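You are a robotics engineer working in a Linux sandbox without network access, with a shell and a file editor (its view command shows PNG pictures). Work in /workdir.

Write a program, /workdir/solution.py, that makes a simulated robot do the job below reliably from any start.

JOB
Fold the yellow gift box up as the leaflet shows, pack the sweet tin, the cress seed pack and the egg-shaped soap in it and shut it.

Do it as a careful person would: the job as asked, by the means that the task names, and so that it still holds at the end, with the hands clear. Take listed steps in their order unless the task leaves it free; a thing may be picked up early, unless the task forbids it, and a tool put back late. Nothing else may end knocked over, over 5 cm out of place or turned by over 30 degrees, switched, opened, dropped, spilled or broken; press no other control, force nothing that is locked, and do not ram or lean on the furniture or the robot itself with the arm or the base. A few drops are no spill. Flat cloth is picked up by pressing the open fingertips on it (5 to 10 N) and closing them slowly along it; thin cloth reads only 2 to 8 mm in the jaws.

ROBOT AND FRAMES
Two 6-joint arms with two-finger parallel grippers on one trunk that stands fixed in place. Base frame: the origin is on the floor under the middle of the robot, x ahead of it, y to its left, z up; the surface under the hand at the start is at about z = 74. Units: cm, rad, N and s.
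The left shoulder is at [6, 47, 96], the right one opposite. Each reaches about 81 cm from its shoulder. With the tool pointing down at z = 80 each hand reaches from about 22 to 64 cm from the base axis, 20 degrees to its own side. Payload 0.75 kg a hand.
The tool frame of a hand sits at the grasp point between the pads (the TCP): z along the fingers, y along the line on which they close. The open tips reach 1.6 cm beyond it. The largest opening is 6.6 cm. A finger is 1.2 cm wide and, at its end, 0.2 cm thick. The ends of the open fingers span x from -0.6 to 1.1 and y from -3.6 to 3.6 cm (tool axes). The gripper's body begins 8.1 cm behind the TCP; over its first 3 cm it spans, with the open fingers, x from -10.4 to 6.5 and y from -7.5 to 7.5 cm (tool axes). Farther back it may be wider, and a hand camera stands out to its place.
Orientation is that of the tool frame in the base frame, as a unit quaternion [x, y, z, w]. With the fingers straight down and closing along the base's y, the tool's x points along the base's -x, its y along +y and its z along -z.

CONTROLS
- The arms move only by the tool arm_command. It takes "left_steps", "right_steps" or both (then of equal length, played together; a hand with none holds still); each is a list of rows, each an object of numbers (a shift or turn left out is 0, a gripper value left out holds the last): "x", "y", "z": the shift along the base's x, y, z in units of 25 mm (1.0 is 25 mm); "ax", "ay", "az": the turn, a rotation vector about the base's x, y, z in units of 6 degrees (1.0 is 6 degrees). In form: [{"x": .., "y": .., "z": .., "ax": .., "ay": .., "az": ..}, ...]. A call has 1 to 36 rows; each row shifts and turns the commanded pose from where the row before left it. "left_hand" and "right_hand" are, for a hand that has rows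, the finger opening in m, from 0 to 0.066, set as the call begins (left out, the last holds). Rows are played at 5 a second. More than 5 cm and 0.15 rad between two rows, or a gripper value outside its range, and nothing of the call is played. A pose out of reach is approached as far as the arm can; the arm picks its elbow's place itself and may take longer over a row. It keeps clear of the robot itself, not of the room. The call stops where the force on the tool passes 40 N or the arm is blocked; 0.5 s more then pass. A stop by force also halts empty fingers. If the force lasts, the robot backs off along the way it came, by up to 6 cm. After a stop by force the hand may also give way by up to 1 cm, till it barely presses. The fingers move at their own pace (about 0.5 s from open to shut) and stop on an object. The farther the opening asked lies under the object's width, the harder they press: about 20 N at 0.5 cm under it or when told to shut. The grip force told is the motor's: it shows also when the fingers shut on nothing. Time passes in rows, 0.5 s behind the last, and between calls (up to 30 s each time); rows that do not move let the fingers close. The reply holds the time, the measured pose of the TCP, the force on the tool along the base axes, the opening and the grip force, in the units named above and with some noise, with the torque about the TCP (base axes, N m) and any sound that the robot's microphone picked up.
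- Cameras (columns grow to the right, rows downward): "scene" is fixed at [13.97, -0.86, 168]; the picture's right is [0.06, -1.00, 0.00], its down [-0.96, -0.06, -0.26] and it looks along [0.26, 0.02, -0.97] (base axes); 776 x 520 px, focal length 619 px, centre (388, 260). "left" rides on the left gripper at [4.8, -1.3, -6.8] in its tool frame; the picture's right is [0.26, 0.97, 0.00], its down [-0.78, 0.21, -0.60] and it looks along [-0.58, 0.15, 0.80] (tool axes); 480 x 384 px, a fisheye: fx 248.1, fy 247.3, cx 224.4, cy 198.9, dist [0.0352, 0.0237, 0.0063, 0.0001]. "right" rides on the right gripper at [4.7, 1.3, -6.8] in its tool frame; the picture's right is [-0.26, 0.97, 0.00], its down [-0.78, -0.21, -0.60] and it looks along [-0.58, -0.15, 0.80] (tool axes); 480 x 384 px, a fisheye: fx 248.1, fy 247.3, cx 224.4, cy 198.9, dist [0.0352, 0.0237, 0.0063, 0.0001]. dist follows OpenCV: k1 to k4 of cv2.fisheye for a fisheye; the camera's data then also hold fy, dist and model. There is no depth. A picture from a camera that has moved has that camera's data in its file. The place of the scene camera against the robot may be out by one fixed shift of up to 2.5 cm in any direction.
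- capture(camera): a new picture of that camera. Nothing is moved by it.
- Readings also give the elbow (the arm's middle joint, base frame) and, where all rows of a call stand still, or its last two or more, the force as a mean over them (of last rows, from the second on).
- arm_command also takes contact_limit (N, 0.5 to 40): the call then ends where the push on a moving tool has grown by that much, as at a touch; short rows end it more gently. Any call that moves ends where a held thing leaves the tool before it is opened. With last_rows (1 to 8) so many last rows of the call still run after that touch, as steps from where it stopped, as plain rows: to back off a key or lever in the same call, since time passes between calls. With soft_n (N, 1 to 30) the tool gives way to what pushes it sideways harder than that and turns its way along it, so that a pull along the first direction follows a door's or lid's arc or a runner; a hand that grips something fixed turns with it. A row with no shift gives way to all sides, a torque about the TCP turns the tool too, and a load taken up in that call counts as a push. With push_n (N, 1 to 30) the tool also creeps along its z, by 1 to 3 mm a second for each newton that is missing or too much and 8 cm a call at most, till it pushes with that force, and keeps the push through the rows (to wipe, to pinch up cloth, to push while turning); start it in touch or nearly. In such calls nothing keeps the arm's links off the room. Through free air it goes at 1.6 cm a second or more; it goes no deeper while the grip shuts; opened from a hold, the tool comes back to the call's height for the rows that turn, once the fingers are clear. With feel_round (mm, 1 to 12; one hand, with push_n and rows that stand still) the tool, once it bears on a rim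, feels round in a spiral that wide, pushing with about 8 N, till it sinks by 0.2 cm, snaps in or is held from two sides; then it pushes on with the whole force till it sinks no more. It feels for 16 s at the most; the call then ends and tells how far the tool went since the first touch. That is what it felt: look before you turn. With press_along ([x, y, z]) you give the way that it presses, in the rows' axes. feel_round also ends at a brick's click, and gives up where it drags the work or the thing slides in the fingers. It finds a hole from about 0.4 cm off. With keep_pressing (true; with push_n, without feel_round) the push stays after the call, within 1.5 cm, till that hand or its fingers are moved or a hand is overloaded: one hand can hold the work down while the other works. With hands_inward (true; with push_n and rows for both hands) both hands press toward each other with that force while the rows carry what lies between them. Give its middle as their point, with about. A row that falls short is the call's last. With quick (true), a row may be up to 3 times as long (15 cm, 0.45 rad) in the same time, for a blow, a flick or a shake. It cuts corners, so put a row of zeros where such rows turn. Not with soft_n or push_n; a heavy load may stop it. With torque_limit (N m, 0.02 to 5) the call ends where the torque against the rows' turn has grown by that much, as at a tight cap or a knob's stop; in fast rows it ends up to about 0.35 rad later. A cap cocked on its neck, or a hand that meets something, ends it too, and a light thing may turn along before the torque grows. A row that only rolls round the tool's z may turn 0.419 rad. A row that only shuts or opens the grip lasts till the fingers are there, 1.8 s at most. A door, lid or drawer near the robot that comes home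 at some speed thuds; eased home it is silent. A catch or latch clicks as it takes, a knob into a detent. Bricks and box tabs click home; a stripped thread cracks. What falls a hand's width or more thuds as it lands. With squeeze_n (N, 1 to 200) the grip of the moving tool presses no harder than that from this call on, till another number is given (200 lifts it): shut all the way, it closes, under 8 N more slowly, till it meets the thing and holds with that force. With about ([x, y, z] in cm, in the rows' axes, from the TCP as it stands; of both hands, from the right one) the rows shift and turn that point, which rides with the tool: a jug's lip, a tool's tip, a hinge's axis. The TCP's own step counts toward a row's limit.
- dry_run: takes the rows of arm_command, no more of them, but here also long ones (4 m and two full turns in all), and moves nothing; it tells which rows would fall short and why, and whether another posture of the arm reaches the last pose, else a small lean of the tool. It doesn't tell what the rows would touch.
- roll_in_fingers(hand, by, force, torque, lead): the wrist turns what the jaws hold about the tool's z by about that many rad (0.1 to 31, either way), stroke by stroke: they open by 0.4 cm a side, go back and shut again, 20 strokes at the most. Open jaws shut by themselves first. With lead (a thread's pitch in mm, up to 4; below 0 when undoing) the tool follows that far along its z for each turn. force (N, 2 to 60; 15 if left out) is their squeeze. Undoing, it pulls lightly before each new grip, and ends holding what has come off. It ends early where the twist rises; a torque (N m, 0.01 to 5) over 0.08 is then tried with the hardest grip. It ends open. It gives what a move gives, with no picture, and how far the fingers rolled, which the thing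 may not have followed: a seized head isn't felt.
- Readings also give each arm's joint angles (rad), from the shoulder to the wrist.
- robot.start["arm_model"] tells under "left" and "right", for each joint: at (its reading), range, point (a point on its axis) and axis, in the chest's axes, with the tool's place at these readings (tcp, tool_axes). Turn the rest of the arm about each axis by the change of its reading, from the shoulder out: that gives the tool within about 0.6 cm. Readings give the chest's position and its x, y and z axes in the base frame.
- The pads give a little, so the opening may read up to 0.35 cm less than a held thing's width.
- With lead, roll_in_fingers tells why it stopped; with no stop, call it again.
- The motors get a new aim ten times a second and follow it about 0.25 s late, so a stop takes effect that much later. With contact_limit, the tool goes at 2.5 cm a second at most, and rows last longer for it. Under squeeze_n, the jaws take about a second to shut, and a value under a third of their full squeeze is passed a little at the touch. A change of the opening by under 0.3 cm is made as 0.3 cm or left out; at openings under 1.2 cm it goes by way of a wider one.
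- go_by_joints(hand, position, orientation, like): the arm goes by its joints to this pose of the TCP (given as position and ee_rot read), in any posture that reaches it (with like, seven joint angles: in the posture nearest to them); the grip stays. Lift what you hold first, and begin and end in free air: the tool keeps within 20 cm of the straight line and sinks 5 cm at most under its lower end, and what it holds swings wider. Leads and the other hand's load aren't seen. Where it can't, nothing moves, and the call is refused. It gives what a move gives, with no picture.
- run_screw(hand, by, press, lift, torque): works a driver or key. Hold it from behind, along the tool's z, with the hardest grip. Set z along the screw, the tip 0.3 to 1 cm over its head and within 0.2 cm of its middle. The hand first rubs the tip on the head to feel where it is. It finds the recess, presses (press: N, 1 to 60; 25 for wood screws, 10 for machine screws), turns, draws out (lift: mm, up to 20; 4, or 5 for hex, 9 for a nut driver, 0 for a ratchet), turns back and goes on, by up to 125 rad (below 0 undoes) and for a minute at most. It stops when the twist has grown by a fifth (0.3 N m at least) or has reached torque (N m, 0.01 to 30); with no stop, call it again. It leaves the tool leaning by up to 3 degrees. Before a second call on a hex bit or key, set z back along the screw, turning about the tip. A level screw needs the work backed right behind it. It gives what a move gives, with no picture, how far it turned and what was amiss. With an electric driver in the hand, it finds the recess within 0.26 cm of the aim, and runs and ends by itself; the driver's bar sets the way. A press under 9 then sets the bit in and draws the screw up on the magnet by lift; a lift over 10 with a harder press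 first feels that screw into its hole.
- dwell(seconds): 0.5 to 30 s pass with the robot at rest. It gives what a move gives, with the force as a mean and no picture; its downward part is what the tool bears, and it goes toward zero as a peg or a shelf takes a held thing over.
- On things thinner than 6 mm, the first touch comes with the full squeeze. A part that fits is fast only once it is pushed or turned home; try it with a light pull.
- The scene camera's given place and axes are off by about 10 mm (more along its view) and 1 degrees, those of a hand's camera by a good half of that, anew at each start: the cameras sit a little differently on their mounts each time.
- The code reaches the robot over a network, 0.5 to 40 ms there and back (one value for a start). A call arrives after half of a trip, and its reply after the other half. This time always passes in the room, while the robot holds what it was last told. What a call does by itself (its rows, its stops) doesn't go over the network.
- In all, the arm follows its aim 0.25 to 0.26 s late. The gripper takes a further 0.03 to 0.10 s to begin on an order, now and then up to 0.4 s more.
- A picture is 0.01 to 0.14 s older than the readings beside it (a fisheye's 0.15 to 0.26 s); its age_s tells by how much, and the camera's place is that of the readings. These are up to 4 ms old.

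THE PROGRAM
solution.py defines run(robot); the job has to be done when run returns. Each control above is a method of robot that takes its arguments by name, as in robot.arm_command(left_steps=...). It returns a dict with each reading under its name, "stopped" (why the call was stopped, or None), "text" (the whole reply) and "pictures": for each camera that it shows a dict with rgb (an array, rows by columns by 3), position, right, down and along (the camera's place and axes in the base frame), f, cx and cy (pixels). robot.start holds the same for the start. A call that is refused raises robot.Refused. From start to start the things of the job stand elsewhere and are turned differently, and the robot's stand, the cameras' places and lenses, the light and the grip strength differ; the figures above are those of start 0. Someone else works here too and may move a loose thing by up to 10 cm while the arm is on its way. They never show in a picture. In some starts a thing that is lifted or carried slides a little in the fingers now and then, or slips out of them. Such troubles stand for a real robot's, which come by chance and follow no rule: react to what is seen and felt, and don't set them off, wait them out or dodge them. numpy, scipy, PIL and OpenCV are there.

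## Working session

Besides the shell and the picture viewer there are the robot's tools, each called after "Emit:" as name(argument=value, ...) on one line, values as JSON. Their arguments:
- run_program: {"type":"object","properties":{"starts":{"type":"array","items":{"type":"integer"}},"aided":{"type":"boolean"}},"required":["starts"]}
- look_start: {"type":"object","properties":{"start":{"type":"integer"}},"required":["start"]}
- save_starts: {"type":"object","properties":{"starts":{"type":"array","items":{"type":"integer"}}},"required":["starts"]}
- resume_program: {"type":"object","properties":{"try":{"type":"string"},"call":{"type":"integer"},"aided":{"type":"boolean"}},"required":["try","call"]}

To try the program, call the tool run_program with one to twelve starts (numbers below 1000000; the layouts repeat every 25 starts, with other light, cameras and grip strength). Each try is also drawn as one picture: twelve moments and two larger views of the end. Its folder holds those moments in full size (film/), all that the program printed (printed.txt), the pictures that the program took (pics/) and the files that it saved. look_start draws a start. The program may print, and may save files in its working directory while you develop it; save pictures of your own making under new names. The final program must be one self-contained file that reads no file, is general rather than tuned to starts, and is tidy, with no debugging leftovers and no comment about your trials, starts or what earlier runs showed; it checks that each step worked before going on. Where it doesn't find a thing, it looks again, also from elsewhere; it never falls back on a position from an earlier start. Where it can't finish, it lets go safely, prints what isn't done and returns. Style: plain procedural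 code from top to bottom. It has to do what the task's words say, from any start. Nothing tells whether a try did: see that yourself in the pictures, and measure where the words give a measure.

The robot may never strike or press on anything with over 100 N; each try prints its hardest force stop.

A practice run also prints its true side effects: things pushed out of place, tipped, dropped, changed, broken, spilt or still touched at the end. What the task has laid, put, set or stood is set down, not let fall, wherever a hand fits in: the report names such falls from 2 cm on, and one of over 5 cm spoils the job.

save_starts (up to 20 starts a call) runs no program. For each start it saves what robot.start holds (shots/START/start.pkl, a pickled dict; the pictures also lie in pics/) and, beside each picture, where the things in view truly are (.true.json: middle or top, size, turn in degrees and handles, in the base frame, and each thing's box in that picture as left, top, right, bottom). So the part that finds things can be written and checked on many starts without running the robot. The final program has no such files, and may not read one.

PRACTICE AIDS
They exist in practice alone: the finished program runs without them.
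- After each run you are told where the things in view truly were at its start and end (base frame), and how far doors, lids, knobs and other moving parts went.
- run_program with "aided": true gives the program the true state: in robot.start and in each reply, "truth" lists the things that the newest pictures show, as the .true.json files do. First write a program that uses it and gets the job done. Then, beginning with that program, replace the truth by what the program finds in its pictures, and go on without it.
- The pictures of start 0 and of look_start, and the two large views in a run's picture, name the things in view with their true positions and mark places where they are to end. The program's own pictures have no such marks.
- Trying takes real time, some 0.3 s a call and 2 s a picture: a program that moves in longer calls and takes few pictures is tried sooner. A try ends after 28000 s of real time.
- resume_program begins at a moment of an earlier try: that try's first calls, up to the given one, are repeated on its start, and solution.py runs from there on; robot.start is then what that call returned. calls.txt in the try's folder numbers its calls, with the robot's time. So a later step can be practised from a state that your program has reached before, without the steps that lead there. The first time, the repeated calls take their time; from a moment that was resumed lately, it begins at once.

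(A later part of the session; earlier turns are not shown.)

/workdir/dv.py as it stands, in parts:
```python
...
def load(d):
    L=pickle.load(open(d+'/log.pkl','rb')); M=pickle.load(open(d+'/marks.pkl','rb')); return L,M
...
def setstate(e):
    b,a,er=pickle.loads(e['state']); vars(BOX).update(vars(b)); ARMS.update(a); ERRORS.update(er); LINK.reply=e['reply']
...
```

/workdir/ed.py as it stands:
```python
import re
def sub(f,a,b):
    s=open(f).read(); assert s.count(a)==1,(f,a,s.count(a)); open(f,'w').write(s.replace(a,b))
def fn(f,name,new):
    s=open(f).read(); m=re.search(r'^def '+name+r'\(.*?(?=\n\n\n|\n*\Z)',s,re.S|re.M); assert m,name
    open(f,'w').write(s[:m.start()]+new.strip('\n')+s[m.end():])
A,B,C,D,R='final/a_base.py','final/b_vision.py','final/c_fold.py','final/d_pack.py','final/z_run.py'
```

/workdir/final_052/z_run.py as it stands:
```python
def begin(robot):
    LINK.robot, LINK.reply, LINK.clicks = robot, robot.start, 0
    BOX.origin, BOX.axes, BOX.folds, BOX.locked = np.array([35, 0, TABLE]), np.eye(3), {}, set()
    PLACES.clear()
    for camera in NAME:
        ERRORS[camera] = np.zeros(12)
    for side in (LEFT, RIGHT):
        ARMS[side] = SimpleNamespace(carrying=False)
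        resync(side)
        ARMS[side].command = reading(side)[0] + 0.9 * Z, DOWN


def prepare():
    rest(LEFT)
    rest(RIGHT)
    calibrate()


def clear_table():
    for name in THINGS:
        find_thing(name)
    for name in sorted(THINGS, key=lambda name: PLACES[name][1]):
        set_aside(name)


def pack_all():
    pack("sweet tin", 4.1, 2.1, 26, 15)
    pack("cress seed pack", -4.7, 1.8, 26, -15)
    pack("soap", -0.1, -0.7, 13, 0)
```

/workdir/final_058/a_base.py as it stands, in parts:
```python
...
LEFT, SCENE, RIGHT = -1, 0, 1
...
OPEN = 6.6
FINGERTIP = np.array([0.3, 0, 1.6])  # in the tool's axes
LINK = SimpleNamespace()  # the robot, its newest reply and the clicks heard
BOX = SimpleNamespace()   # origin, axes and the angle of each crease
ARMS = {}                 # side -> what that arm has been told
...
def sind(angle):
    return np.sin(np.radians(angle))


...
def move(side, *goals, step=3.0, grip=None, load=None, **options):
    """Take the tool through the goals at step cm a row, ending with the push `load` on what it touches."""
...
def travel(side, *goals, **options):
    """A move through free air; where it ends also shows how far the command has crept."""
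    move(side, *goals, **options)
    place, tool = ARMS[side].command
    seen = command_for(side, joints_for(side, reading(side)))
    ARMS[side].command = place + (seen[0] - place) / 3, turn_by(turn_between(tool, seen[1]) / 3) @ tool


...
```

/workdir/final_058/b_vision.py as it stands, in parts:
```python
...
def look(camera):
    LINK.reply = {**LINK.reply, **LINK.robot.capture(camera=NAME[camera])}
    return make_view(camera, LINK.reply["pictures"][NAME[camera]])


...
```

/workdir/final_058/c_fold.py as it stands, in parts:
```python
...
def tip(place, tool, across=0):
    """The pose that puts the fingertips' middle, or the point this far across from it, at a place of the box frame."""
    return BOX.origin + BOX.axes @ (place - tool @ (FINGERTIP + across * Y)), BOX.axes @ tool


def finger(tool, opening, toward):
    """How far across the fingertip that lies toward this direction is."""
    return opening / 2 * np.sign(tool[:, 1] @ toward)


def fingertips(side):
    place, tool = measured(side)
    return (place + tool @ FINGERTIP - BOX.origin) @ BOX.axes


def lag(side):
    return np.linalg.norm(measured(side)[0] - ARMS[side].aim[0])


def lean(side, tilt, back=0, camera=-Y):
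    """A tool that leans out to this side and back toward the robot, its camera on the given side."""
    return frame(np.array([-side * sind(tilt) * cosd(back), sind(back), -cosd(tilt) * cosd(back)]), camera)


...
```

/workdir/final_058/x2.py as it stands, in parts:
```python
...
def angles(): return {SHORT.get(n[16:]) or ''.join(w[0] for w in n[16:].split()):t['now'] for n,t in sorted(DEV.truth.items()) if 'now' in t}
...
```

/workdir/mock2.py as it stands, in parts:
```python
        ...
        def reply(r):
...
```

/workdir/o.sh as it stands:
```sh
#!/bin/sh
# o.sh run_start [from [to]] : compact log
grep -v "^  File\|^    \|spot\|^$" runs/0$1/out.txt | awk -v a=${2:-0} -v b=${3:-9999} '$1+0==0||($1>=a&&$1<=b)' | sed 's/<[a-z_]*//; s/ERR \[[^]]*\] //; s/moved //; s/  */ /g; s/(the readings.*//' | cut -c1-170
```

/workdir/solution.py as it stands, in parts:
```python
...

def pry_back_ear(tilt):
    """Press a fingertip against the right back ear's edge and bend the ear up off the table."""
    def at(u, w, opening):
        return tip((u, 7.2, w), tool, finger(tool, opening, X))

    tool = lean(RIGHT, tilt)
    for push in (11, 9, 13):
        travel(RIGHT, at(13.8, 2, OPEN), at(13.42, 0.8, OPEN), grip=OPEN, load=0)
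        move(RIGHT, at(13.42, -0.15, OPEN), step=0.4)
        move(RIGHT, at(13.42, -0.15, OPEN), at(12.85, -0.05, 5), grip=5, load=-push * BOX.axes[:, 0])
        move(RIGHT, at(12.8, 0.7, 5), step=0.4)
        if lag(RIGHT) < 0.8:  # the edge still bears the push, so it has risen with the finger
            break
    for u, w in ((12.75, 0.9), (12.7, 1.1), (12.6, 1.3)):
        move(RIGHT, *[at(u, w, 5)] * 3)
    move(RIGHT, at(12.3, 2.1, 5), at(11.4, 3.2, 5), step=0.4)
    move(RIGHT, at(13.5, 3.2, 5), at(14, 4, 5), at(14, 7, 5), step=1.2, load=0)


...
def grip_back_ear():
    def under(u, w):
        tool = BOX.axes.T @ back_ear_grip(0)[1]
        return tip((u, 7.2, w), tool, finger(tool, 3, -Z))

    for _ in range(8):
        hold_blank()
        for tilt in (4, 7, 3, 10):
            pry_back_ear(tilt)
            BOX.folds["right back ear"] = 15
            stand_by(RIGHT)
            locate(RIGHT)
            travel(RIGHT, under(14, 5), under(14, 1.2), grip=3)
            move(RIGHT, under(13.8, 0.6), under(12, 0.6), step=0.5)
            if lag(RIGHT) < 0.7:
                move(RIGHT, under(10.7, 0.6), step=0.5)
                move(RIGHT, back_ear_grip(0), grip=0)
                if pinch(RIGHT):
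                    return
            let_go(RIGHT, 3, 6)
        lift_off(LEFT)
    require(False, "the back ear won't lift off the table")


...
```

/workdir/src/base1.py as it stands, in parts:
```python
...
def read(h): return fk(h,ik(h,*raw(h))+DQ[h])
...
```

```bash
cd /workdir && cat t41.py; python t41.py 59_start35 133 141; python t41.py 59_start35 336 344;  python t41.py 59_start30 138 146; python t41.py 59_start47 141 150; cat final/x4.py; cat mk3.py
```

```text
from dv import *
np.set_printoptions(precision=1,suppress=True,linewidth=200)
d=glob.glob('runs/0'+sys.argv[1])[0]; L,M=load(d); a,b=map(int,sys.argv[2:4])
for e in L:
    if e['call']!='arm_command' or not a<=e['n']<=b: continue
    setstate(e); r=e['reply']
    print(e['n'],*[f"| {NAME[s][0]} {width(s)} {fingertips(s)} d{(measured(s)[0]-ARMS[s].aim[0])@BOX.axes} F{(r[NAME[s]+'_wrist_force']@BOX.axes).round().astype(int)} {r[NAME[s]+'_finger_force']}" for s in(-1,1)],(r['stopped'] or '')[:30])
133 | l 6.58 [-3.9  7.2  0.6] d[0.2 0.  0.2] F[-4 -4 16] 0.1 | r 6.6 [10.1  7.   0.9] d[-0.  -0.2 -0.1] F[ 7 -7  2] 0.0 
134 | l 6.58 [-3.9  7.2  0.6] d[0.2 0.  0.2] F[-6 -3 16] 0.3 | r 6.6 [10.1  7.1  0.3] d[-0.1 -0.1  0.2] F[ 9 -9  8] 0.1 
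135 | l 6.58 [-3.9  7.2  0.6] d[0.2 0.1 0.1] F[-5 -4 16] 0.5 | r 5.29 [10.2  7.2  0.3] d[-0.2  0.   0.1] F[4 5 2] 5.2 
136 | l 6.58 [-3.9  7.2  0.6] d[0.2 0.1 0.2] F[-6 -3 15] 0.6 | r 5.22 [10.2  7.2  0.7] d[-0.1 -0.  -0.1] F[ 8  3 -7] 3.4 
137 | l 6.58 [-3.9  7.2  0.6] d[0.2 0.1 0.1] F[-7 -4 17] 0.5 | r 5.27 [10.1  7.2  1.1] d[-0.1  0.  -0. ] F[ 9  1 -5] 4.1 
138 | l 6.58 [-3.9  7.2  0.6] d[0.2 0.1 0.1] F[-5 -4 16] 0.4 | r 5.04 [8.2 6.3 1.7] d[-2.  -0.9  0.4] F[ 0  0 -6] 0.1 
139 | l 6.58 [-3.9  7.2  0.6] d[0.2 0.1 0.1] F[-5 -3 16] 0.1 | r 5.04 [8.  6.5 2. ] d[-2.1 -0.8  0.5] F[ 2  0 -6] 0.1 
140 | l 6.58 [-3.9  7.2  0.6] d[0.2 0.1 0.1] F[-5 -4 16] 0.1 | r 5.04 [6.8 6.3 3.9] d[-2.1 -0.9  0.5] F[ 2 -1 -6] 0.1 
141 | l 6.58 [-3.9  7.2  0.6] d[0.2 0.1 0.1] F[-5 -3 16] 0.3 | r 5.04 [11.6  7.3  7.1] d[ 0.1  0.1 -0.1] F[ 2  0 -5] 0.1 
336 | l 6.6 [-3.8  7.3  0.6] d[0.4 0.3 0.2] F[-3 -1 15] 0.6 | r 6.6 [10.1  7.5  1.5] d[-0.1  0.2  0.2] F[ 3 -3  3] 0.1 
337 | l 6.6 [-3.8  7.3  0.6] d[0.4 0.3 0.2] F[-3 -3 14] 0.4 | r 6.58 [10.   7.5  0.7] d[-0.2  0.3  0.3] F[ 6 -6  7] 0.0 
338 | l 6.6 [-3.8  7.4  0.5] d[0.4 0.3 0.1] F[-4 -1 15] 0.2 | r 5.17 [10.2  7.4  0.6] d[-0.2  0.2  0.2] F[4 7 5] 3.7 
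339 | l 6.6 [-3.8  7.4  0.6] d[0.4 0.3 0.2] F[-4 -2 16] 0.5 | r 5.15 [10.2  7.4  1.1] d[-0.1  0.2 -0. ] F[ 5  7 -6] 4.1 
340 | l 6.6 [-3.8  7.4  0.6] d[0.4 0.3 0.2] F[-4 -2 16] 0.6 | r 5.13 [10.1  7.4  1.4] d[-0.2  0.2  0. ] F[ 9  2 -4] 3.6 
341 | l 6.6 [-3.8  7.4  0.5] d[0.3 0.3 0.1] F[-5 -2 15] 0.1 | r 5.2 [10.   7.4  1.6] d[-0.2  0.2  0. ] F[ 6  5 -5] 4.8 
342 | l 6.6 [-3.8  7.4  0.5] d[0.3 0.3 0.1] F[-5 -2 16] 0.8 | r 5.17 [10.   7.4  1.8] d[-0.1  0.2  0.1] F[10  0 -4] 4.1 
343 | l 6.6 [-3.8  7.4  0.6] d[0.4 0.3 0.2] F[-4 -2 14] 0.6 | r 4.99 [7.  6.4 4. ] d[-1.9 -0.8  0.3] F[ 3 -1 -7] 0.3 
344 | l 6.6 [-3.8  7.4  0.6] d[0.4 0.3 0.2] F[-5 -2 14] 0.9 | r 4.97 [11.6  7.2  7.3] d[ 0.1  0.  -0.1] F[ 0  0 -6] 0.1 
138 | l 6.58 [-4.   7.4  0.5] d[0.1 0.2 0.1] F[-6 -4 15] 0.0 | r 5.25 [10.3  7.3  0. ] d[-0.1  0.1 -0.1] F[ 7  3 -1] 5.0 
139 | l 6.58 [-4.   7.4  0.5] d[0.1 0.2 0.1] F[-6 -3 15] 0.0 | r 5.28 [10.3  7.3  0.4] d[-0.   0.1 -0.4] F[ 5  5 -7] 6.0 
140 | l 6.58 [-4.   7.4  0.5] d[0.1 0.2 0.1] F[-6 -3 16] 0.0 | r 5.25 [10.3  7.3  0.8] d[-0.   0.1 -0.3] F[10  0 -6] 4.8 
141 | l 6.58 [-4.   7.4  0.5] d[0.1 0.2 0.1] F[-6 -4 15] 0.1 | r 5.25 [10.2  7.4  1.2] d[-0.   0.2 -0. ] F[11  1 -5] 5.7 
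142 | l 6.58 [-4.   7.4  0.5] d[0.1 0.2 0.1] F[-6 -3 15] 0.1 | r 5.25 [10.1  7.4  1.4] d[ 0.   0.2 -0.1] F[14 -1 -5] 5.2 
143 | l 6.58 [-4.   7.4  0.5] d[0.1 0.2 0.1] F[-5 -3 15] 0.0 | r 5.04 [6.9 6.5 3.9] d[-2.  -0.7  0.5] F[ 2  0 -5] 0.0 
144 | l 6.58 [-4.   7.4  0.5] d[0.1 0.2 0.1] F[-5 -2 14] 0.1 | r 5.04 [11.5  7.2  7.1] d[-0.   0.  -0.1] F[ 0 -1 -6] 0.0 
145 | l 6.58 [-4.   7.4  0.5] d[0.1 0.2 0.1] F[-5 -3 15] 0.0 | r 6.61 [24.8  2.4 15. ] d[-0.2 -0.1  0.1] F[-6  6 -1] 0.0 
141 | l 6.57 [-3.8  7.3  0.5] d[0.3 0.2 0.1] F[ 2  1 14] 0.0 | r 6.6 [10.3  7.3  1. ] d[ 0.2  0.  -0. ] F[ 7 -5  3] 0.1 
142 | l 6.57 [-3.8  7.3  0.5] d[0.3 0.2 0.1] F[ 1  2 12] 0.1 | r 6.6 [10.3  7.3  0.3] d[0.1 0.1 0.2] F[ 8 -7  8] 0.1 
143 | l 6.57 [-3.9  7.3  0.5] d[0.3 0.2 0.1] F[-1  0 14] 0.1 | r 5.25 [10.2  7.3  0.2] d[-0.1  0.1  0.1] F[1 6 0] 4.5 
144 | l 6.57 [-3.9  7.3  0.5] d[0.3 0.2 0.1] F[-1  1 14] 0.1 | r 5.19 [10.2  7.3  0.8] d[-0.1  0.1 -0.1] F[ 9  2 -6] 3.2 
145 | l 6.57 [-3.9  7.3  0.5] d[0.3 0.2 0.1] F[-1  0 14] 0.1 | r 5.25 [10.1  7.3  1.1] d[-0.1  0.1 -0. ] F[ 7  4 -4] 4.9 
146 | l 6.57 [-3.9  7.4  0.5] d[0.3 0.2 0.1] F[-2  1 14] 0.0 | r 5.25 [10.1  7.3  1.3] d[-0.1  0.1 -0. ] F[12 -2 -5] 4.9 
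147 | l 6.57 [-3.9  7.4  0.5] d[0.3 0.2 0.1] F[-2  0 16] 0.0 | r 5.25 [10.   7.4  1.6] d[-0.1  0.2  0.1] F[ 9  2 -3] 4.6 
148 | l 6.57 [-3.9  7.4  0.5] d[0.3 0.2 0.1] F[ 0  0 14] 0.0 | r 5.1 [7.3 7.4 4.7] d[-1.5  0.1  1.3] F[ 5 -1  6] 1.4 
149 | l 6.57 [-3.9  7.4  0.5] d[0.3 0.2 0.1] F[-1  0 14] 0.1 | r 5.04 [11.5  7.2  7.1] d[ 0.  -0.  -0.1] F[ 0 -1 -4] 0.0 
150 | l 6.57 [-3.9  7.4  0.5] d[0.3 0.2 0.1] F[ 0  0 13] 0.0 | r 6.6 [25.   1.9 15. ] d[-0.1 -0.1  0.1] F[-6  7 -1] 0.0 
_move=move
def watch(side,keys):
    global move
    def move(s,*a,**k):
        _move(s,*a,**k); look(SCENE); look(side); A=angles(); z=BOX.axes.T@ARMS[side].aim[1][:,2]
        say(round(np.degrees(np.arctan2(-side*z[0],-z[2]))),width(side),fingertips(side).round(1),*[f'{k}={A.get(k)}' for k in keys],DEV.truth['yellow gift box']['tilt'],((DEV.truth['yellow gift box']['centre']-BOX.origin)@BOX.axes)[:2].round(1))
        DEV.count=getattr(DEV,'count',0)+1; assert DEV.count<LIMIT
LIMIT=31
def main():
    watch(RIGHT,('row','rwt','riw','F','rfe'))
    raise_side_wall(RIGHT); roll_side_wall(RIGHT)
import sys,pickle,glob,subprocess
# mk3.py x2,x4 54_start29 297  : resume state from any arm call
subprocess.run(['python','mk2.py','x2'])
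from dv import *
d='runs/0'+sys.argv[2]; n=int(sys.argv[3]); L,M=load(d); e=next(e for e in L if e['n']==n); setstate(e)
pl=[pickle.loads(v[1])[-1] for v in M.values() if v[0]<=n]
st=pickle.dumps((n,vars(BOX),ARMS,ERRORS,e['reply'],0,pl[-1] if pl else None))
src=''.join(open(f).read() for f in sorted(glob.glob('final/[a-e]_*.py'))+['final/z_run.py','final/dev.py'])+f"RESUME={st!r}\nDEV.skip=None\n"
for f in sys.argv[1].split(','): src+=open(f'final/{f}.py').read()
open('solution.py','w').write(src); compile(src,'s','exec'); print(d,n)
```

```bash
cd /workdir && ./o.sh 59_start49 340 490 | cut -c1-150; for s in 38 40 46 47 48 49 26 27 30 35; do echo $s $(grep -c "lag pry" runs/059_start$s/out.txt) $(grep "mark" runs/059_start$s/out.txt | awk '{print $1}' | tr '\n' ' ') $(grep -o "tuck=[0-9]*" runs/059_start$s/out.txt | tr '\n' ' ') $(grep "overfold" runs/059_start$s/out.txt); done
```

```text
340 centre_box [441, 449] at [37.9 -3.2] -95 [-0. -0.1 -0. ] tilt 0 
347 centre_box [515, 515] at [37.9 -3.1] -95 [-0. 0.1 0.1] tilt 0 
350 centre_box [471, 475] at [37.9 -3.2] -95 [ 0. -0.1 -0.1] tilt 0 
366 centre_box [292, 283] at [38.2 -3.1] -95 [0.3 0.1 0.4] tilt 0 
373 centre_box [277, 271] at [38.3 -3. ] -95 [ 0.1 0.1 -0.3] tilt 0 
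376 centre_box [236, 241] at [38.2 -3. ] -95 [-0.1 -0.1 -0.3] tilt 0 
383 >> ['stopped in row 5 (right hand): the held thing left the tool; the commanded pose is now the measured one']
388 centre_box [245, 251] at [38.2 -3. ] -95 [ 0.1 -0. 0.2] tilt 0 
397 centre_box [303, 306] at [38.3 -3. ] -95 [ 0. -0. 0.3] tilt 0 
404 centre_box [249, 248] at [38.2 -3.1] -95 [-0.1 -0. -0.3] tilt 0 
405 == mark pack_all t 724.8
407 centre_box [272, 259] at [38.2 -3.1] -95 [ 0. -0. 0.4] tilt 0 
410 pinch fold_lid_flaps 0.1
412 fold_lid_flaps [369, 366] at [37.9 -3.3] -95 [-0.3 -0.2 -0.2] tilt 0 
417 squeezed 1.56
422 fold_wing [432, 428] at [38.2 -3.5] -94 [ 0.3 -0.1 0.7] tilt 0 tuck=76 
426 squeezed 0.34
430 hold_side_wall [365, 360] at [38.3 -3.3] -95 [ 0.2 0.2 -1.3] tilt 0 rlw=92 
434 pinch hold_side_wall 0.54
438 fold_wing [502, 503] at [38.4 -3.1] -95 [0.1 0.3 0.7] tilt 0 
442 squeezed 0.34
444 == mark fold_lid_flaps t 811.2
446 bear slide_box 1 [ 8.55 -2.66 3.68] [ 8.46 -2.65 3.67]
449 slide_box [478, 478] at [38.3 6.8] -95 [ 0.3 -0.2 -0.1] tilt 0 
451 shut_lid [468, 476] at [38.4 6.8] -95 [ 0. -0. 0.2] tilt 0 
473 see_lid 914 87 llw=90 lid=91
473 == mark shut_lid t 854.4
480 END B=91 tuck=89 widths 6.6 6.56
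38 1 50 109 163 181 193 239 313 388 427 456 tuck=78 tuck=89 190 overfold -21.0 164
40 3 50 108 195 212 224 277 359 418 457 486 tuck=78 tuck=89 221 overfold -21.0 163
46 2 51 107 179 197 209 255 337 408 447 476 tuck=77 tuck=89 206 overfold -21.0 165
47 1 50 114 168 186 198 244 311 382 421 450 tuck=77 tuck=89 195 overfold -21.0 161
48 1 50 106 160 179 191 237 311 376 415 444 tuck=78 tuck=89 188 overfold -21.0 165
49 2 49 100 170 187 198 253 329 405 444 473 tuck=76 tuck=89 195 overfold -18.0 161
26 6 50 97 245 263 275 328 395 481 522 551 tuck=81 tuck=89 272 overfold -21.0 165
27 2 49 107 176 193 204 250 324 396 435 464 tuck=78 tuck=89 201 overfold -18.0 162
30 1 53 109 163 197 208 253 320 385 424 453 tuck=78 tuck=89 205 overfold -18.0 159
35 12 49 106 363 382 394 440 515 599 638 667 tuck=79 tuck=89 391 overfold -21.0 165
```

```bash
cd /workdir && cat > final/x5.py <<'EOF'
def pryv(v,tilt=4):
    def at(u, w, opening,t=None):
        tool = lean(RIGHT, tilt if t is None else t)
        return tip((u, 7.2, w), tool, finger(tool, opening, X))
    U=BOX.axes[:,0]; out=[]
    def note(): out.append(f'{lag(RIGHT):.1f}/{LINK.reply["right_finger_force"]}')
    travel(RIGHT, at(13.8, 2, OPEN), at(13.42, 0.8, OPEN), grip=OPEN, load=0)
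    dz=-0.45 if v=='deep' else -0.15
    move(RIGHT, at(13.42, dz, OPEN), step=0.4)
    move(RIGHT, at(13.42, dz, OPEN), at(12.85, dz+.1, 5), grip=5, load=-11*U); note()
    if v=='fast':
        move(RIGHT, at(12.8,0.7,5), at(12.5,1.6,5), step=0.8); note()
    else:
        move(RIGHT, at(12.8, 0.7, 5), step=0.4); note()
        if v=='low': move(RIGHT,load=-6*U); note()
        if v=='high': move(RIGHT,load=-15*U); note()
        if v in('out','in'):
            tilt={'out':22,'in':-8}[v]; move(RIGHT,at(12.8,.75,5),step=.4); note()
        for u, w in ((12.75, 0.9), (12.7, 1.1), (12.6, 1.3)):
            move(RIGHT, *[at(u, w, 5)] * 3); note()
    move(RIGHT, at(12.3, 2.1, 5), at(11.4, 3.2, 5), step=0.4)
    move(RIGHT, at(13.5, 3.2, 5), at(14, 4, 5), at(14, 7, 5), step=1.2, load=0)
    look(RIGHT); look(SCENE); a=angles().get('rbe'); print(v,*out,'rbe',a); return a>1.5
def main():
    for v in ORDER:
        if pryv(v): break
EOF
cp final/x5.py /tmp/x5.py; echo "ORDER=['base','fast','fast','low','low','high','high','out','out','in','in','deep','deep']" >> final/x5.py; python mk3.py x2,x5 59_start35 132
```

```text
runs/059_start35 132
```

Emit:
resume_program(try="059_start35", call=132, aided=true)

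```text
start 35: the program ran to its end; ended at 335 s after 11 calls; force stops 0; side effects: gift box is still touched; gift box lid is still touched; picture: runs/060_start35/film.png
truly, at the start (base frame, cm): yellow gift box middle [24.3, 8.6, 74.1], turned -98.0 degrees; sweet tin middle [38.8, 30.8, 74.9], turned -180.0 degrees; yellow gift box inside top [24.7, 8.6, 74.2], turned -98.0 degrees; cress seed pack middle [48.5, 22.4, 74.9], turned -132.0 degrees; egg-shaped soap middle [44.7, -17.7, 74.9], turned -87.0 degrees; yellow gift box right back ear middle [30.3, -2.8, 74.1], turned to 0.0 degrees (shut 90.0, open 0.0); yellow gift box right outer wall middle [22.8, -2.5, 74.1], turned to -0.0 degrees (shut 90.0, open 0.0); yellow gift box right wall top middle [22.4, -5.3, 74.1], turned to -0.0 degrees (shut 90.0, open 0.0); yellow gift box left inner wall middle [26.5, 25.3, 74.1], turned to -0.0 degrees (shut 90.0, open 0.0); yellow gift box right inner wall middle [22.0, -8.0, 74.1], turned to -0.0 degrees (shut 90.0, open 0.0); yellow gift box right lid wing middle [38.3, -3.0, 74.1], turned to 0.0 degrees (shut 90.0, open 0.0); yellow gift box back wall middle [31.9, 7.6, 74.1], turned to -0.0 degrees (shut 90.0, open 0.0); yellow gift box left wall top middle [26.1, 22.5, 74.1], turned to -0.0 degrees (shut 90.0, open 0.0); yellow gift box right front ear middle [15.4, -0.8, 74.1], turned to -0.0 degrees (shut 90.0, open 0.0); yellow gift box left back ear middle [33.1, 18.1, 74.1], turned to 0.0 degrees (shut 90.0, open 0.0); yellow gift box lid middle [39.4, 6.6, 74.1], turned to -0.0 degrees (shut 90.0, open 0.0)
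truly, at the end (base frame, cm): yellow gift box middle [29.2, -6.2, 74.1], turned -90.0 degrees; sweet tin middle [53.5, -47.0, 74.9], turned -179.0 degrees; yellow gift box inside top [29.6, -6.2, 74.2], turned -90.0 degrees; cress seed pack middle [44.3, -46.5, 74.9], turned 150.0 degrees; egg-shaped soap middle [35.4, -46.8, 74.9], turned -124.0 degrees; yellow gift box back wall middle [36.9, -6.2, 74.1], turned to -0.0 degrees (shut 90.0, open 0.0); yellow gift box left back ear middle [36.7, 4.4, 74.1], turned to 0.2 degrees (shut 90.0, open 0.0); yellow gift box right back ear middle [36.7, -16.3, 75.4], turned to 35.7 degrees (shut 90.0, open 0.0); yellow gift box lid middle [44.4, -6.2, 74.1], turned to 0.0 degrees (shut 90.0, open 0.0); yellow gift box left lid wing middle [44.6, 3.5, 74.1], turned to 0.2 degrees (shut 90.0, open 0.0); yellow gift box left outer wall middle [29.2, 5.0, 74.1], turned to 0.1 degrees (shut 90.0, open 0.0); yellow gift box right outer wall middle [29.1, -17.4, 74.1], turned to 0.0 degrees (shut 90.0, open 0.0); yellow gift box right wall top middle [29.1, -20.2, 74.1], turned to -0.0 degrees (shut 90.0, open 0.0); yellow gift box right lid wing middle [44.6, -15.9, 74.1], turned to 0.1 degrees (shut 90.0, open 0.0); yellow gift box left wall top middle [29.2, 7.9, 74.1], turned to -0.0 degrees (shut 90.0, open 0.0); yellow gift box right inner wall middle [29.1, -23.0, 74.1], turned to -0.0 degrees (shut 90.0, open 0.0)
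truly, parts that move: yellow gift box right back ear turns from 90 (shut) to 0 (open) degrees: 0 at the start, 0 to 75.7 on the way, 35.7 at the end; yellow gift box right outer wall turns from 90 (shut) to 0 (open) degrees: -0 at the start, -0 to 0.1 on the way, 0 at the end; yellow gift box right wall top turns from 90 (shut) to 0 (open) degrees: -0 at the start, -0 to -0 on the way, -0 at the end; yellow gift box left inner wall turns from 90 (shut) to 0 (open) degrees: -0 at the start, -0 to -0 on the way, -0 at the end; yellow gift box right inner wall turns from 90 (shut) to 0 (open) degrees: -0 at the start, -0 to -0 on the way, -0 at the end; yellow gift box right lid wing turns from 90 (shut) to 0 (open) degrees: 0 at the start, 0 to 0.1 on the way, 0.1 at the end; yellow gift box back wall turns from 90 (shut) to 0 (open) degrees: -0 at the start, -0 to -0 on the way, -0 at the end; yellow gift box left wall top turns from 90 (shut) to 0 (open) degrees: -0 at the start, -0 to -0 on the way, -0 at the end
base 0.1/5.6 0.2/6.1 0.2/5.3 0.1/4.8 0.2/5.8 rbe 35.7
```

```bash
cd /workdir && cat > t46.py <<'EOF'
from dv import *
np.set_printoptions(precision=2,suppress=True,linewidth=200)
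rows=[]
for d in sorted(sum((glob.glob(f'runs/0{r}_*') for r in sys.argv[1:]),[])):
    L,M=load(d); E=[e for e in L if e['call']=='arm_command']
    lo,hi=M['clear_table'][0],M.get('raise_back_wall',(9999,))[0]; k=0
    for i,e in enumerate(E):
        if not lo<e['n']<hi: continue
        setstate(e); A=ARMS[RIGHT]; a=(A.aim[0]+A.aim[1]@FINGERTIP-BOX.origin)@BOX.axes; z=BOX.axes.T@A.aim[1][:,2]; t=np.degrees(np.arctan2(-z[0],-z[2]))
        if np.linalg.norm(A.load)>8 and abs(a[2]-2.5*sind(t)-.7)<.03:
            k+=1
            if lag(RIGHT)>.8: rows.append((d[5:],k,round(t),np.linalg.norm(A.load),0,0,0,0,0)); continue
            push=np.linalg.norm(A.load); ff=e['reply']['right_finger_force']
            setstate(E[i-1]); w0=fingertips(RIGHT)[2]-2.6*sind(t); setstate(E[i-2]); w1=fingertips(RIGHT)[2]-3.3*sind(t)
            held=1
            for j in (1,2,3):
                setstate(E[i+j]); held+=lag(RIGHT)<.8
            rows.append((d[5:],k,round(t),push,held,ff,w0,w1,w0-w1))
import collections
for key,name in((2,'tilt'),(3,'push')):
    for v in sorted({round(r[key]) for r in rows}): print(name,v,sorted(collections.Counter(r[4] for r in rows if round(r[key])==v).items()))
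for h in (1,2,3,4):
    a=np.array([r[5:] for r in rows if r[4]==h]); print(h,len(a),a.mean(0),a.std(0))
s=collections.defaultdict(str)
for r in rows: s[r[0]]+=str(r[4])
print(dict(s))
EOF
python t46.py 54 57 59
```

```text
tilt 3 [(np.int64(1), 1), (np.int64(2), 2), (np.int64(3), 1), (np.int64(4), 5)]
tilt 4 [(np.int64(1), 3), (np.int64(2), 5), (np.int64(3), 2), (np.int64(4), 24)]
tilt 7 [(np.int64(1), 2), (np.int64(2), 5), (np.int64(4), 12)]
tilt 10 [(np.int64(1), 3), (np.int64(4), 1)]
push 11 [(np.int64(1), 9), (np.int64(2), 12), (np.int64(3), 3), (np.int64(4), 42)]
1 9 [4.42 0.08 0.07 0.01] [0.57 0.04 0.02 0.03]
2 12 [4.6  0.07 0.07 0.  ] [0.58 0.03 0.03 0.02]
3 3 [ 4.33  0.04  0.05 -0.01] [0.17 0.01 0.02 0.  ]
4 42 [ 4.55  0.04  0.04 -0.  ] [0.67 0.05 0.05 0.03]
{'054_start1': '214', '054_start2': '4', '054_start25': '324', '054_start28': '4', '054_start29': '4', '054_start31': '24', '054_start32': '44', '054_start33': '34', '054_start34': '4', '054_start36': '4', '057_start1': '4', '057_start29': '14', '057_start32': '424', '057_start38': '4', '057_start40': '44', '057_start43': '4', '057_start45': '4', '057_start46': '44', '057_start47': '4', '057_start48': '4', '057_start49': '444', '059_start26': '222114', '059_start27': '44', '059_start30': '4', '059_start35': '211122211234', '059_start38': '4', '059_start40': '444', '059_start46': '44', '059_start47': '4', '059_start48': '4', '059_start49': '44'}
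```

```bash
cd /workdir && sed 's/^def main():/def main():\n    locate(RIGHT)/' /tmp/x5.py > /tmp/x5b.py; cp /tmp/x5b.py final/x5.py; echo "ORDER=['base','base','fast','fast','deep','deep','low','low','high','high','out','out','in','in']" >> final/x5.py; python mk3.py x2,x5 59_start35 132
```

```text
runs/059_start35 132
```

Emit:
resume_program(try="059_start35", call=132, aided=true)

```text
start 35: the program ran to its end; ended at 347 s after 24 calls; force stops 0; side effects: gift box is still touched; gift box lid is still touched; picture: runs/061_start35/film.png
truly, at the start (base frame, cm): yellow gift box middle [24.3, 8.6, 74.1], turned -98.0 degrees; sweet tin middle [38.8, 30.8, 74.9], turned -180.0 degrees; yellow gift box inside top [24.7, 8.6, 74.2], turned -98.0 degrees; cress seed pack middle [48.5, 22.4, 74.9], turned -132.0 degrees; egg-shaped soap middle [44.7, -17.7, 74.9], turned -87.0 degrees; yellow gift box right back ear middle [30.3, -2.8, 74.1], turned to 0.0 degrees (shut 90.0, open 0.0); yellow gift box right outer wall middle [22.8, -2.5, 74.1], turned to -0.0 degrees (shut 90.0, open 0.0); yellow gift box right wall top middle [22.4, -5.3, 74.1], turned to -0.0 degrees (shut 90.0, open 0.0); yellow gift box left inner wall middle [26.5, 25.3, 74.1], turned to -0.0 degrees (shut 90.0, open 0.0); yellow gift box right inner wall middle [22.0, -8.0, 74.1], turned to -0.0 degrees (shut 90.0, open 0.0); yellow gift box right lid wing middle [38.3, -3.0, 74.1], turned to 0.0 degrees (shut 90.0, open 0.0); yellow gift box back wall middle [31.9, 7.6, 74.1], turned to -0.0 degrees (shut 90.0, open 0.0); yellow gift box left wall top middle [26.1, 22.5, 74.1], turned to -0.0 degrees (shut 90.0, open 0.0); yellow gift box right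 front ear middle [15.4, -0.8, 74.1], turned to -0.0 degrees (shut 90.0, open 0.0); yellow gift box left back ear middle [33.1, 18.1, 74.1], turned to 0.0 degrees (shut 90.0, open 0.0); yellow gift box lid middle [39.4, 6.6, 74.1], turned to -0.0 degrees (shut 90.0, open 0.0)
truly, at the end (base frame, cm): yellow gift box middle [29.2, -6.2, 74.1], turned -90.0 degrees; sweet tin middle [53.5, -47.0, 74.9], turned -179.0 degrees; yellow gift box inside top [29.6, -6.2, 74.2], turned -90.0 degrees; cress seed pack middle [44.3, -46.5, 74.9], turned 150.0 degrees; egg-shaped soap middle [35.4, -46.8, 74.9], turned -124.0 degrees; yellow gift box back wall middle [36.9, -6.2, 74.1], turned to -0.0 degrees (shut 90.0, open 0.0); yellow gift box left back ear middle [36.7, 4.4, 74.1], turned to 0.2 degrees (shut 90.0, open 0.0); yellow gift box right back ear middle [36.7, -16.3, 75.3], turned to 34.4 degrees (shut 90.0, open 0.0); yellow gift box lid middle [44.5, -6.2, 74.1], turned to 0.0 degrees (shut 90.0, open 0.0); yellow gift box left lid wing middle [44.6, 3.5, 74.1], turned to 0.1 degrees (shut 90.0, open 0.0); yellow gift box left outer wall middle [29.2, 5.0, 74.1], turned to 0.1 degrees (shut 90.0, open 0.0); yellow gift box right outer wall middle [29.2, -17.4, 74.1], turned to 0.1 degrees (shut 90.0, open 0.0); yellow gift box right wall top middle [29.2, -20.2, 74.1], turned to -0.0 degrees (shut 90.0, open 0.0); yellow gift box right lid wing middle [44.6, -15.8, 74.1], turned to 0.1 degrees (shut 90.0, open 0.0); yellow gift box left wall top middle [29.2, 7.9, 74.1], turned to -0.0 degrees (shut 90.0, open 0.0); yellow gift box right inner wall middle [29.2, -23.0, 74.1], turned to -0.0 degrees (shut 90.0, open 0.0)
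truly, parts that move: yellow gift box right back ear turns from 90 (shut) to 0 (open) degrees: 0 at the start, 0 to 73.2 on the way, 34.4 at the end; yellow gift box right outer wall turns from 90 (shut) to 0 (open) degrees: -0 at the start, -0 to 0.1 on the way, 0.1 at the end; yellow gift box right wall top turns from 90 (shut) to 0 (open) degrees: -0 at the start, -0 to -0 on the way, -0 at the end; yellow gift box left inner wall turns from 90 (shut) to 0 (open) degrees: -0 at the start, -0 to -0 on the way, -0 at the end; yellow gift box right inner wall turns from 90 (shut) to 0 (open) degrees: -0 at the start, -0 to -0 on the way, -0 at the end; yellow gift box right lid wing turns from 90 (shut) to 0 (open) degrees: 0 at the start, 0 to 0.1 on the way, 0.1 at the end; yellow gift box back wall turns from 90 (shut) to 0 (open) degrees: -0 at the start, -0 to -0 on the way, -0 at the end; yellow gift box left wall top turns from 90 (shut) to 0 (open) degrees: -0 at the start, -0 to -0 on the way, -0 at the end
base 0.2/4.9 0.1/4.1 0.1/4.6 0.2/4.7 2.4/0.1 rbe 0.0
base 0.3/6.0 0.2/4.2 0.3/4.0 0.3/4.8 0.2/4.9 rbe 34.4
```

```bash
cd /workdir && ./o.sh 59_start27 135 172| cut -c1-110; ./o.sh 59_start40 135 190| cut -c1-110; ./o.sh 59_start30 163 200| cut -c1-110; ./o.sh 59_start26 395 482 | cut -c1-110; grep spot runs/059_start35/out.txt | awk '$1>515' | head -30
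```

```text
137 lag pry_ 0.4
145 grip_back_ear [404, 404] at [28.5 -6. ] -88 [0. 0. 0.1] tilt 0 rbe=2 
147 lag grip 1.3
152 lag pry_ 0.2
160 grip_back_ear [397, 397] at [28.6 -6. ] -88 [ 0.1 -0. 0.2] tilt 0 rbe=36 
162 lag grip 0.1
165 pinch grip_back_ear 0.07
169 bear raise_back_wall 1 [9.77 5.09 2.36] [9.77 5.11 2.35]
171 pinch raise_back_wall 0.1
138 lag pry_ 0.4
146 grip_back_ear [216, 216] at [28.6 -6.2] -88 [ 0. -0. 0.2] tilt 0 
148 lag grip 0.1
151 pinch grip_back_ear 0.0
156 lag pry_ 0.6
164 grip_back_ear [223, 223] at [28.7 -6.2] -88 [ 0.1 -0. 0.2] tilt 0 rbe=4 
166 lag grip 1.2
171 lag pry_ 0.5
179 grip_back_ear [203, 204] at [28.7 -6.2] -88 [0. 0. 0.2] tilt 0 rbe=36 
181 lag grip 0.0
184 pinch grip_back_ear 0.08
188 bear raise_back_wall 1 [9.82 5.23 2.39] [9.82 5.24 2.38]
190 pinch raise_back_wall 0.08
163 raise_back_wall [246, 246] at [29.3 -4.8] -94 [ 0.2 0.3 -0.3] tilt 0 B=89 
163 == mark raise_back_wall t 362.8
166 bear slide_box 2 [-6.04 4.8 3.37] [-6.12 4.89 3.17]
169 slide_box [318, 318] at [38.7 0.8] -78 [-0.3 -0.2 0.1] tilt 0 rbe=5 
173 pinch lift_front_wall 0.0
177 bear lift_front_wall 2 [-6.29 5.52 3.45] [-6.24 5.52 3.17]
180 lift_front_wall [347, 349] at [39.1 0.8] -78 [0.4 0. 0.2] tilt 0 
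182 bear slide_box 1 [-6.11 5.1 3.17] [-6.11 5.08 3.16]
185 slide_box [342, 342] at [38.9 0.9] -78 [-0.1 -0.1 -0.1] tilt 0 
189 pinch lift_front_wall 0.1
194 bear lift_front_wall 1 [-6.49 5.04 3.26] [-6.43 5.16 3.16]
197 lift_front_wall [355, 353] at [38.9 1.1] -78 [-0.1 0.2 0.2] tilt 0 F=48 seenF48
197 == mark lift_front_wall t 418.6
395 == mark fold_left_side t 718.2
397 centre_box [586, 586] at [37.8 -3.1] -95 [-0. -0.1 -0.7] tilt 0 liw=92 low=90 lwt=87 riw=89 
413 centre_box [356, 357] at [37.7 -2.9] -95 [-0. 0.1 0.1] tilt 0 
420 centre_box [357, 359] at [37.8 -2.9] -95 [ 0. -0. 0.] tilt 0 
423 centre_box [373, 372] at [37.8 -2.9] -95 [ 0. -0. -0.1] tilt 0 
439 centre_box [355, 355] at [37.8 -2.9] -95 [ 0. -0. -0.] tilt 0 
446 centre_box [379, 378] at [37.8 -2.9] -95 [-0. 0. 0.1] tilt 0 
449 centre_box [370, 372] at [37.8 -2.9] -95 [0. 0. 0.] tilt 0 
458 centre_box [373, 373] at [37.8 -2.9] -95 [-0. 0. 0.1] tilt 0 
465 centre_box [389, 386] at [37.7 -2.8] -95 [-0.1 0.1 -0.2] tilt 0 
481 == mark pack_all t 844.6
518 spot sweet scene [ 53.8 -46.3  90. ] ERR [0.3 0.7]
520 spot sweet right [ 53.8 -46.3  90. ] ERR [0.3 0.7]
534 spot sweet scene [39.8 -3.8 45. ] ERR [-0.4  0.6]
543 spot cress right [ 44.6 -46.   57.5] ERR [0.3 0.5]
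546 spot cress right [ 44.6 -45.9  62.2] ERR [0.3 0.6]
561 spot cress right [ 38.9 -53.7  62.7] ERR [0.5 0.4]
564 spot cress right [ 38.9 -53.8  62.3] ERR [0.5 0.3]
579 spot cress scene [37.4  1.2 84.7] ERR [-0.4  0.7]
582 spot soap scene [ 35.5 -46.2  79.6] ERR [0.1 0.6]
584 spot soap right [ 35.7 -46.4  54.4] ERR [0.3 0.4]
599 spot soap scene [ 36.7  -7.8 106.3] ERR [-0.1  0.7]
```

```bash
cd /workdir && python - <<'EOF'
from ed import *
sub(C,'def pry_back_ear(tilt):','def pry_back_ear(tilt, depth):')
sub(C,'''        move(RIGHT, at(13.42, -0.15, OPEN), step=0.4)
        move(RIGHT, at(13.42, -0.15, OPEN), at(12.85, -0.05, 5), grip=5, load=-push * BOX.axes[:, 0])''','''        move(RIGHT, at(13.42, -depth, OPEN), step=0.4)
        move(RIGHT, at(13.42, -depth, OPEN), at(12.85, 0.1 - depth, 5), grip=5, load=-push * BOX.axes[:, 0])''')
sub(C,'''        for tilt in (4, 7, 3, 10):
            pry_back_ear(tilt)''','''        for tilt, depth in ((4, 0.15), (7, 0.15), (3, 0.25), (5, 0.4)):
            pry_back_ear(tilt, depth)''')
EOF
python mk2.py final; python - <<'EOF'
import ast,re,collections
s=open('/workdir/solution.py').read(); t=ast.parse(s)
names=collections.Counter(n.id for n in ast.walk(t) if isinstance(n,ast.Name) and isinstance(n.ctx,ast.Load))
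for n in ast.walk(t):
    if isinstance(n,ast.FunctionDef):
        if not names[n.name]: print('unused fn',n.name)
        used={m.id for m in ast.walk(n) if isinstance(m,ast.Name) and isinstance(m.ctx,ast.Load)}
        for a in n.args.args+n.args.kwonlyargs:
            if a.arg not in used: print('unused arg',n.name,a.arg)
        for m in ast.walk(n):
            if isinstance(m,ast.Name) and isinstance(m.ctx,ast.Store) and m.id not in used and m.id!='_': print('unused var',n.name,m.id)
for n in t.body:
    if isinstance(n,ast.Assign):
        for m in ast.walk(n):
            if isinstance(m,ast.Name) and isinstance(m.ctx,ast.Store) and not names[m.id]: print('unused',m.id)
for i,l in enumerate(s.split('\n'),1):
    if len(l)>120: print(i,len(l),l.strip()[:70])
print([n.name for n in t.body if isinstance(n,ast.FunctionDef) and not ast.get_docstring(n) and n.end_lineno-n.lineno>7])
print(len(s.split('\n')), re.findall(r'truth|open\(|pickle|print\(',s))
EOF
cat mk2.py
```

```text
unused var match_outline outward
unused var match_outline outward
unused fn run
351 123 view.card = np.where((view.yellow > 0.58) & (view.red > -0.02), 1, -1.
463 123 return [(place + x[3] * Z, turn_by(x[4:]) @ lens_axes)], card_edges(or
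887 123 travel(RIGHT, shifted(ear_grip(0), BOX.axes @ [7, 0, 4]), shifted(ear_
997 127 move(side, *[on_lining(side, 90, bend, lean(side, np.interp(bend, [20,
1104 121 poses = [thing_grip(step[:2], step[2], slope) for step in np.linspace(
1238 122 caught = crease_flap(side, LID_HINGE + side * 7.79 * X + height * up_l
1261 123 creased = any(crease_flap(RIGHT, LID_HINGE + [1, 0, LID_LENGTH], Z, -Y
['joints_for', 'row_to', 'make_view', 'project', 'grip_back_ear', 'fold_ear', 'hold_side_wall', 'fold_left_side', 'fold_wing', 'shut_lid', 'begin', 'run']
1388 ['print(', 'print(']
import sys,pickle,glob
# mk2.py x1[,x2] [run mark]   |  mk2.py final
src=''.join(open(f).read() for f in sorted(glob.glob('final/[a-e]_*.py'))+['final/z_run.py'])
if sys.argv[1]!='final':
    src+=open('final/dev.py').read()
    if len(sys.argv)>2:
        d=glob.glob("runs/0"+sys.argv[2]+("" if "_" in sys.argv[2] else "_*"))[0]; n,st=pickle.load(open(d+'/marks.pkl','rb'))[sys.argv[3]]
        src+=f"RESUME={st!r}\nDEV.skip={sys.argv[3]!r}\n"; print(d,'call',n)
    for f in sys.argv[1].split(','): src+=open(f'final/{f}.py').read()
open('solution.py','w').write(src.rstrip()+'\n'); compile(src,'s','exec')
```

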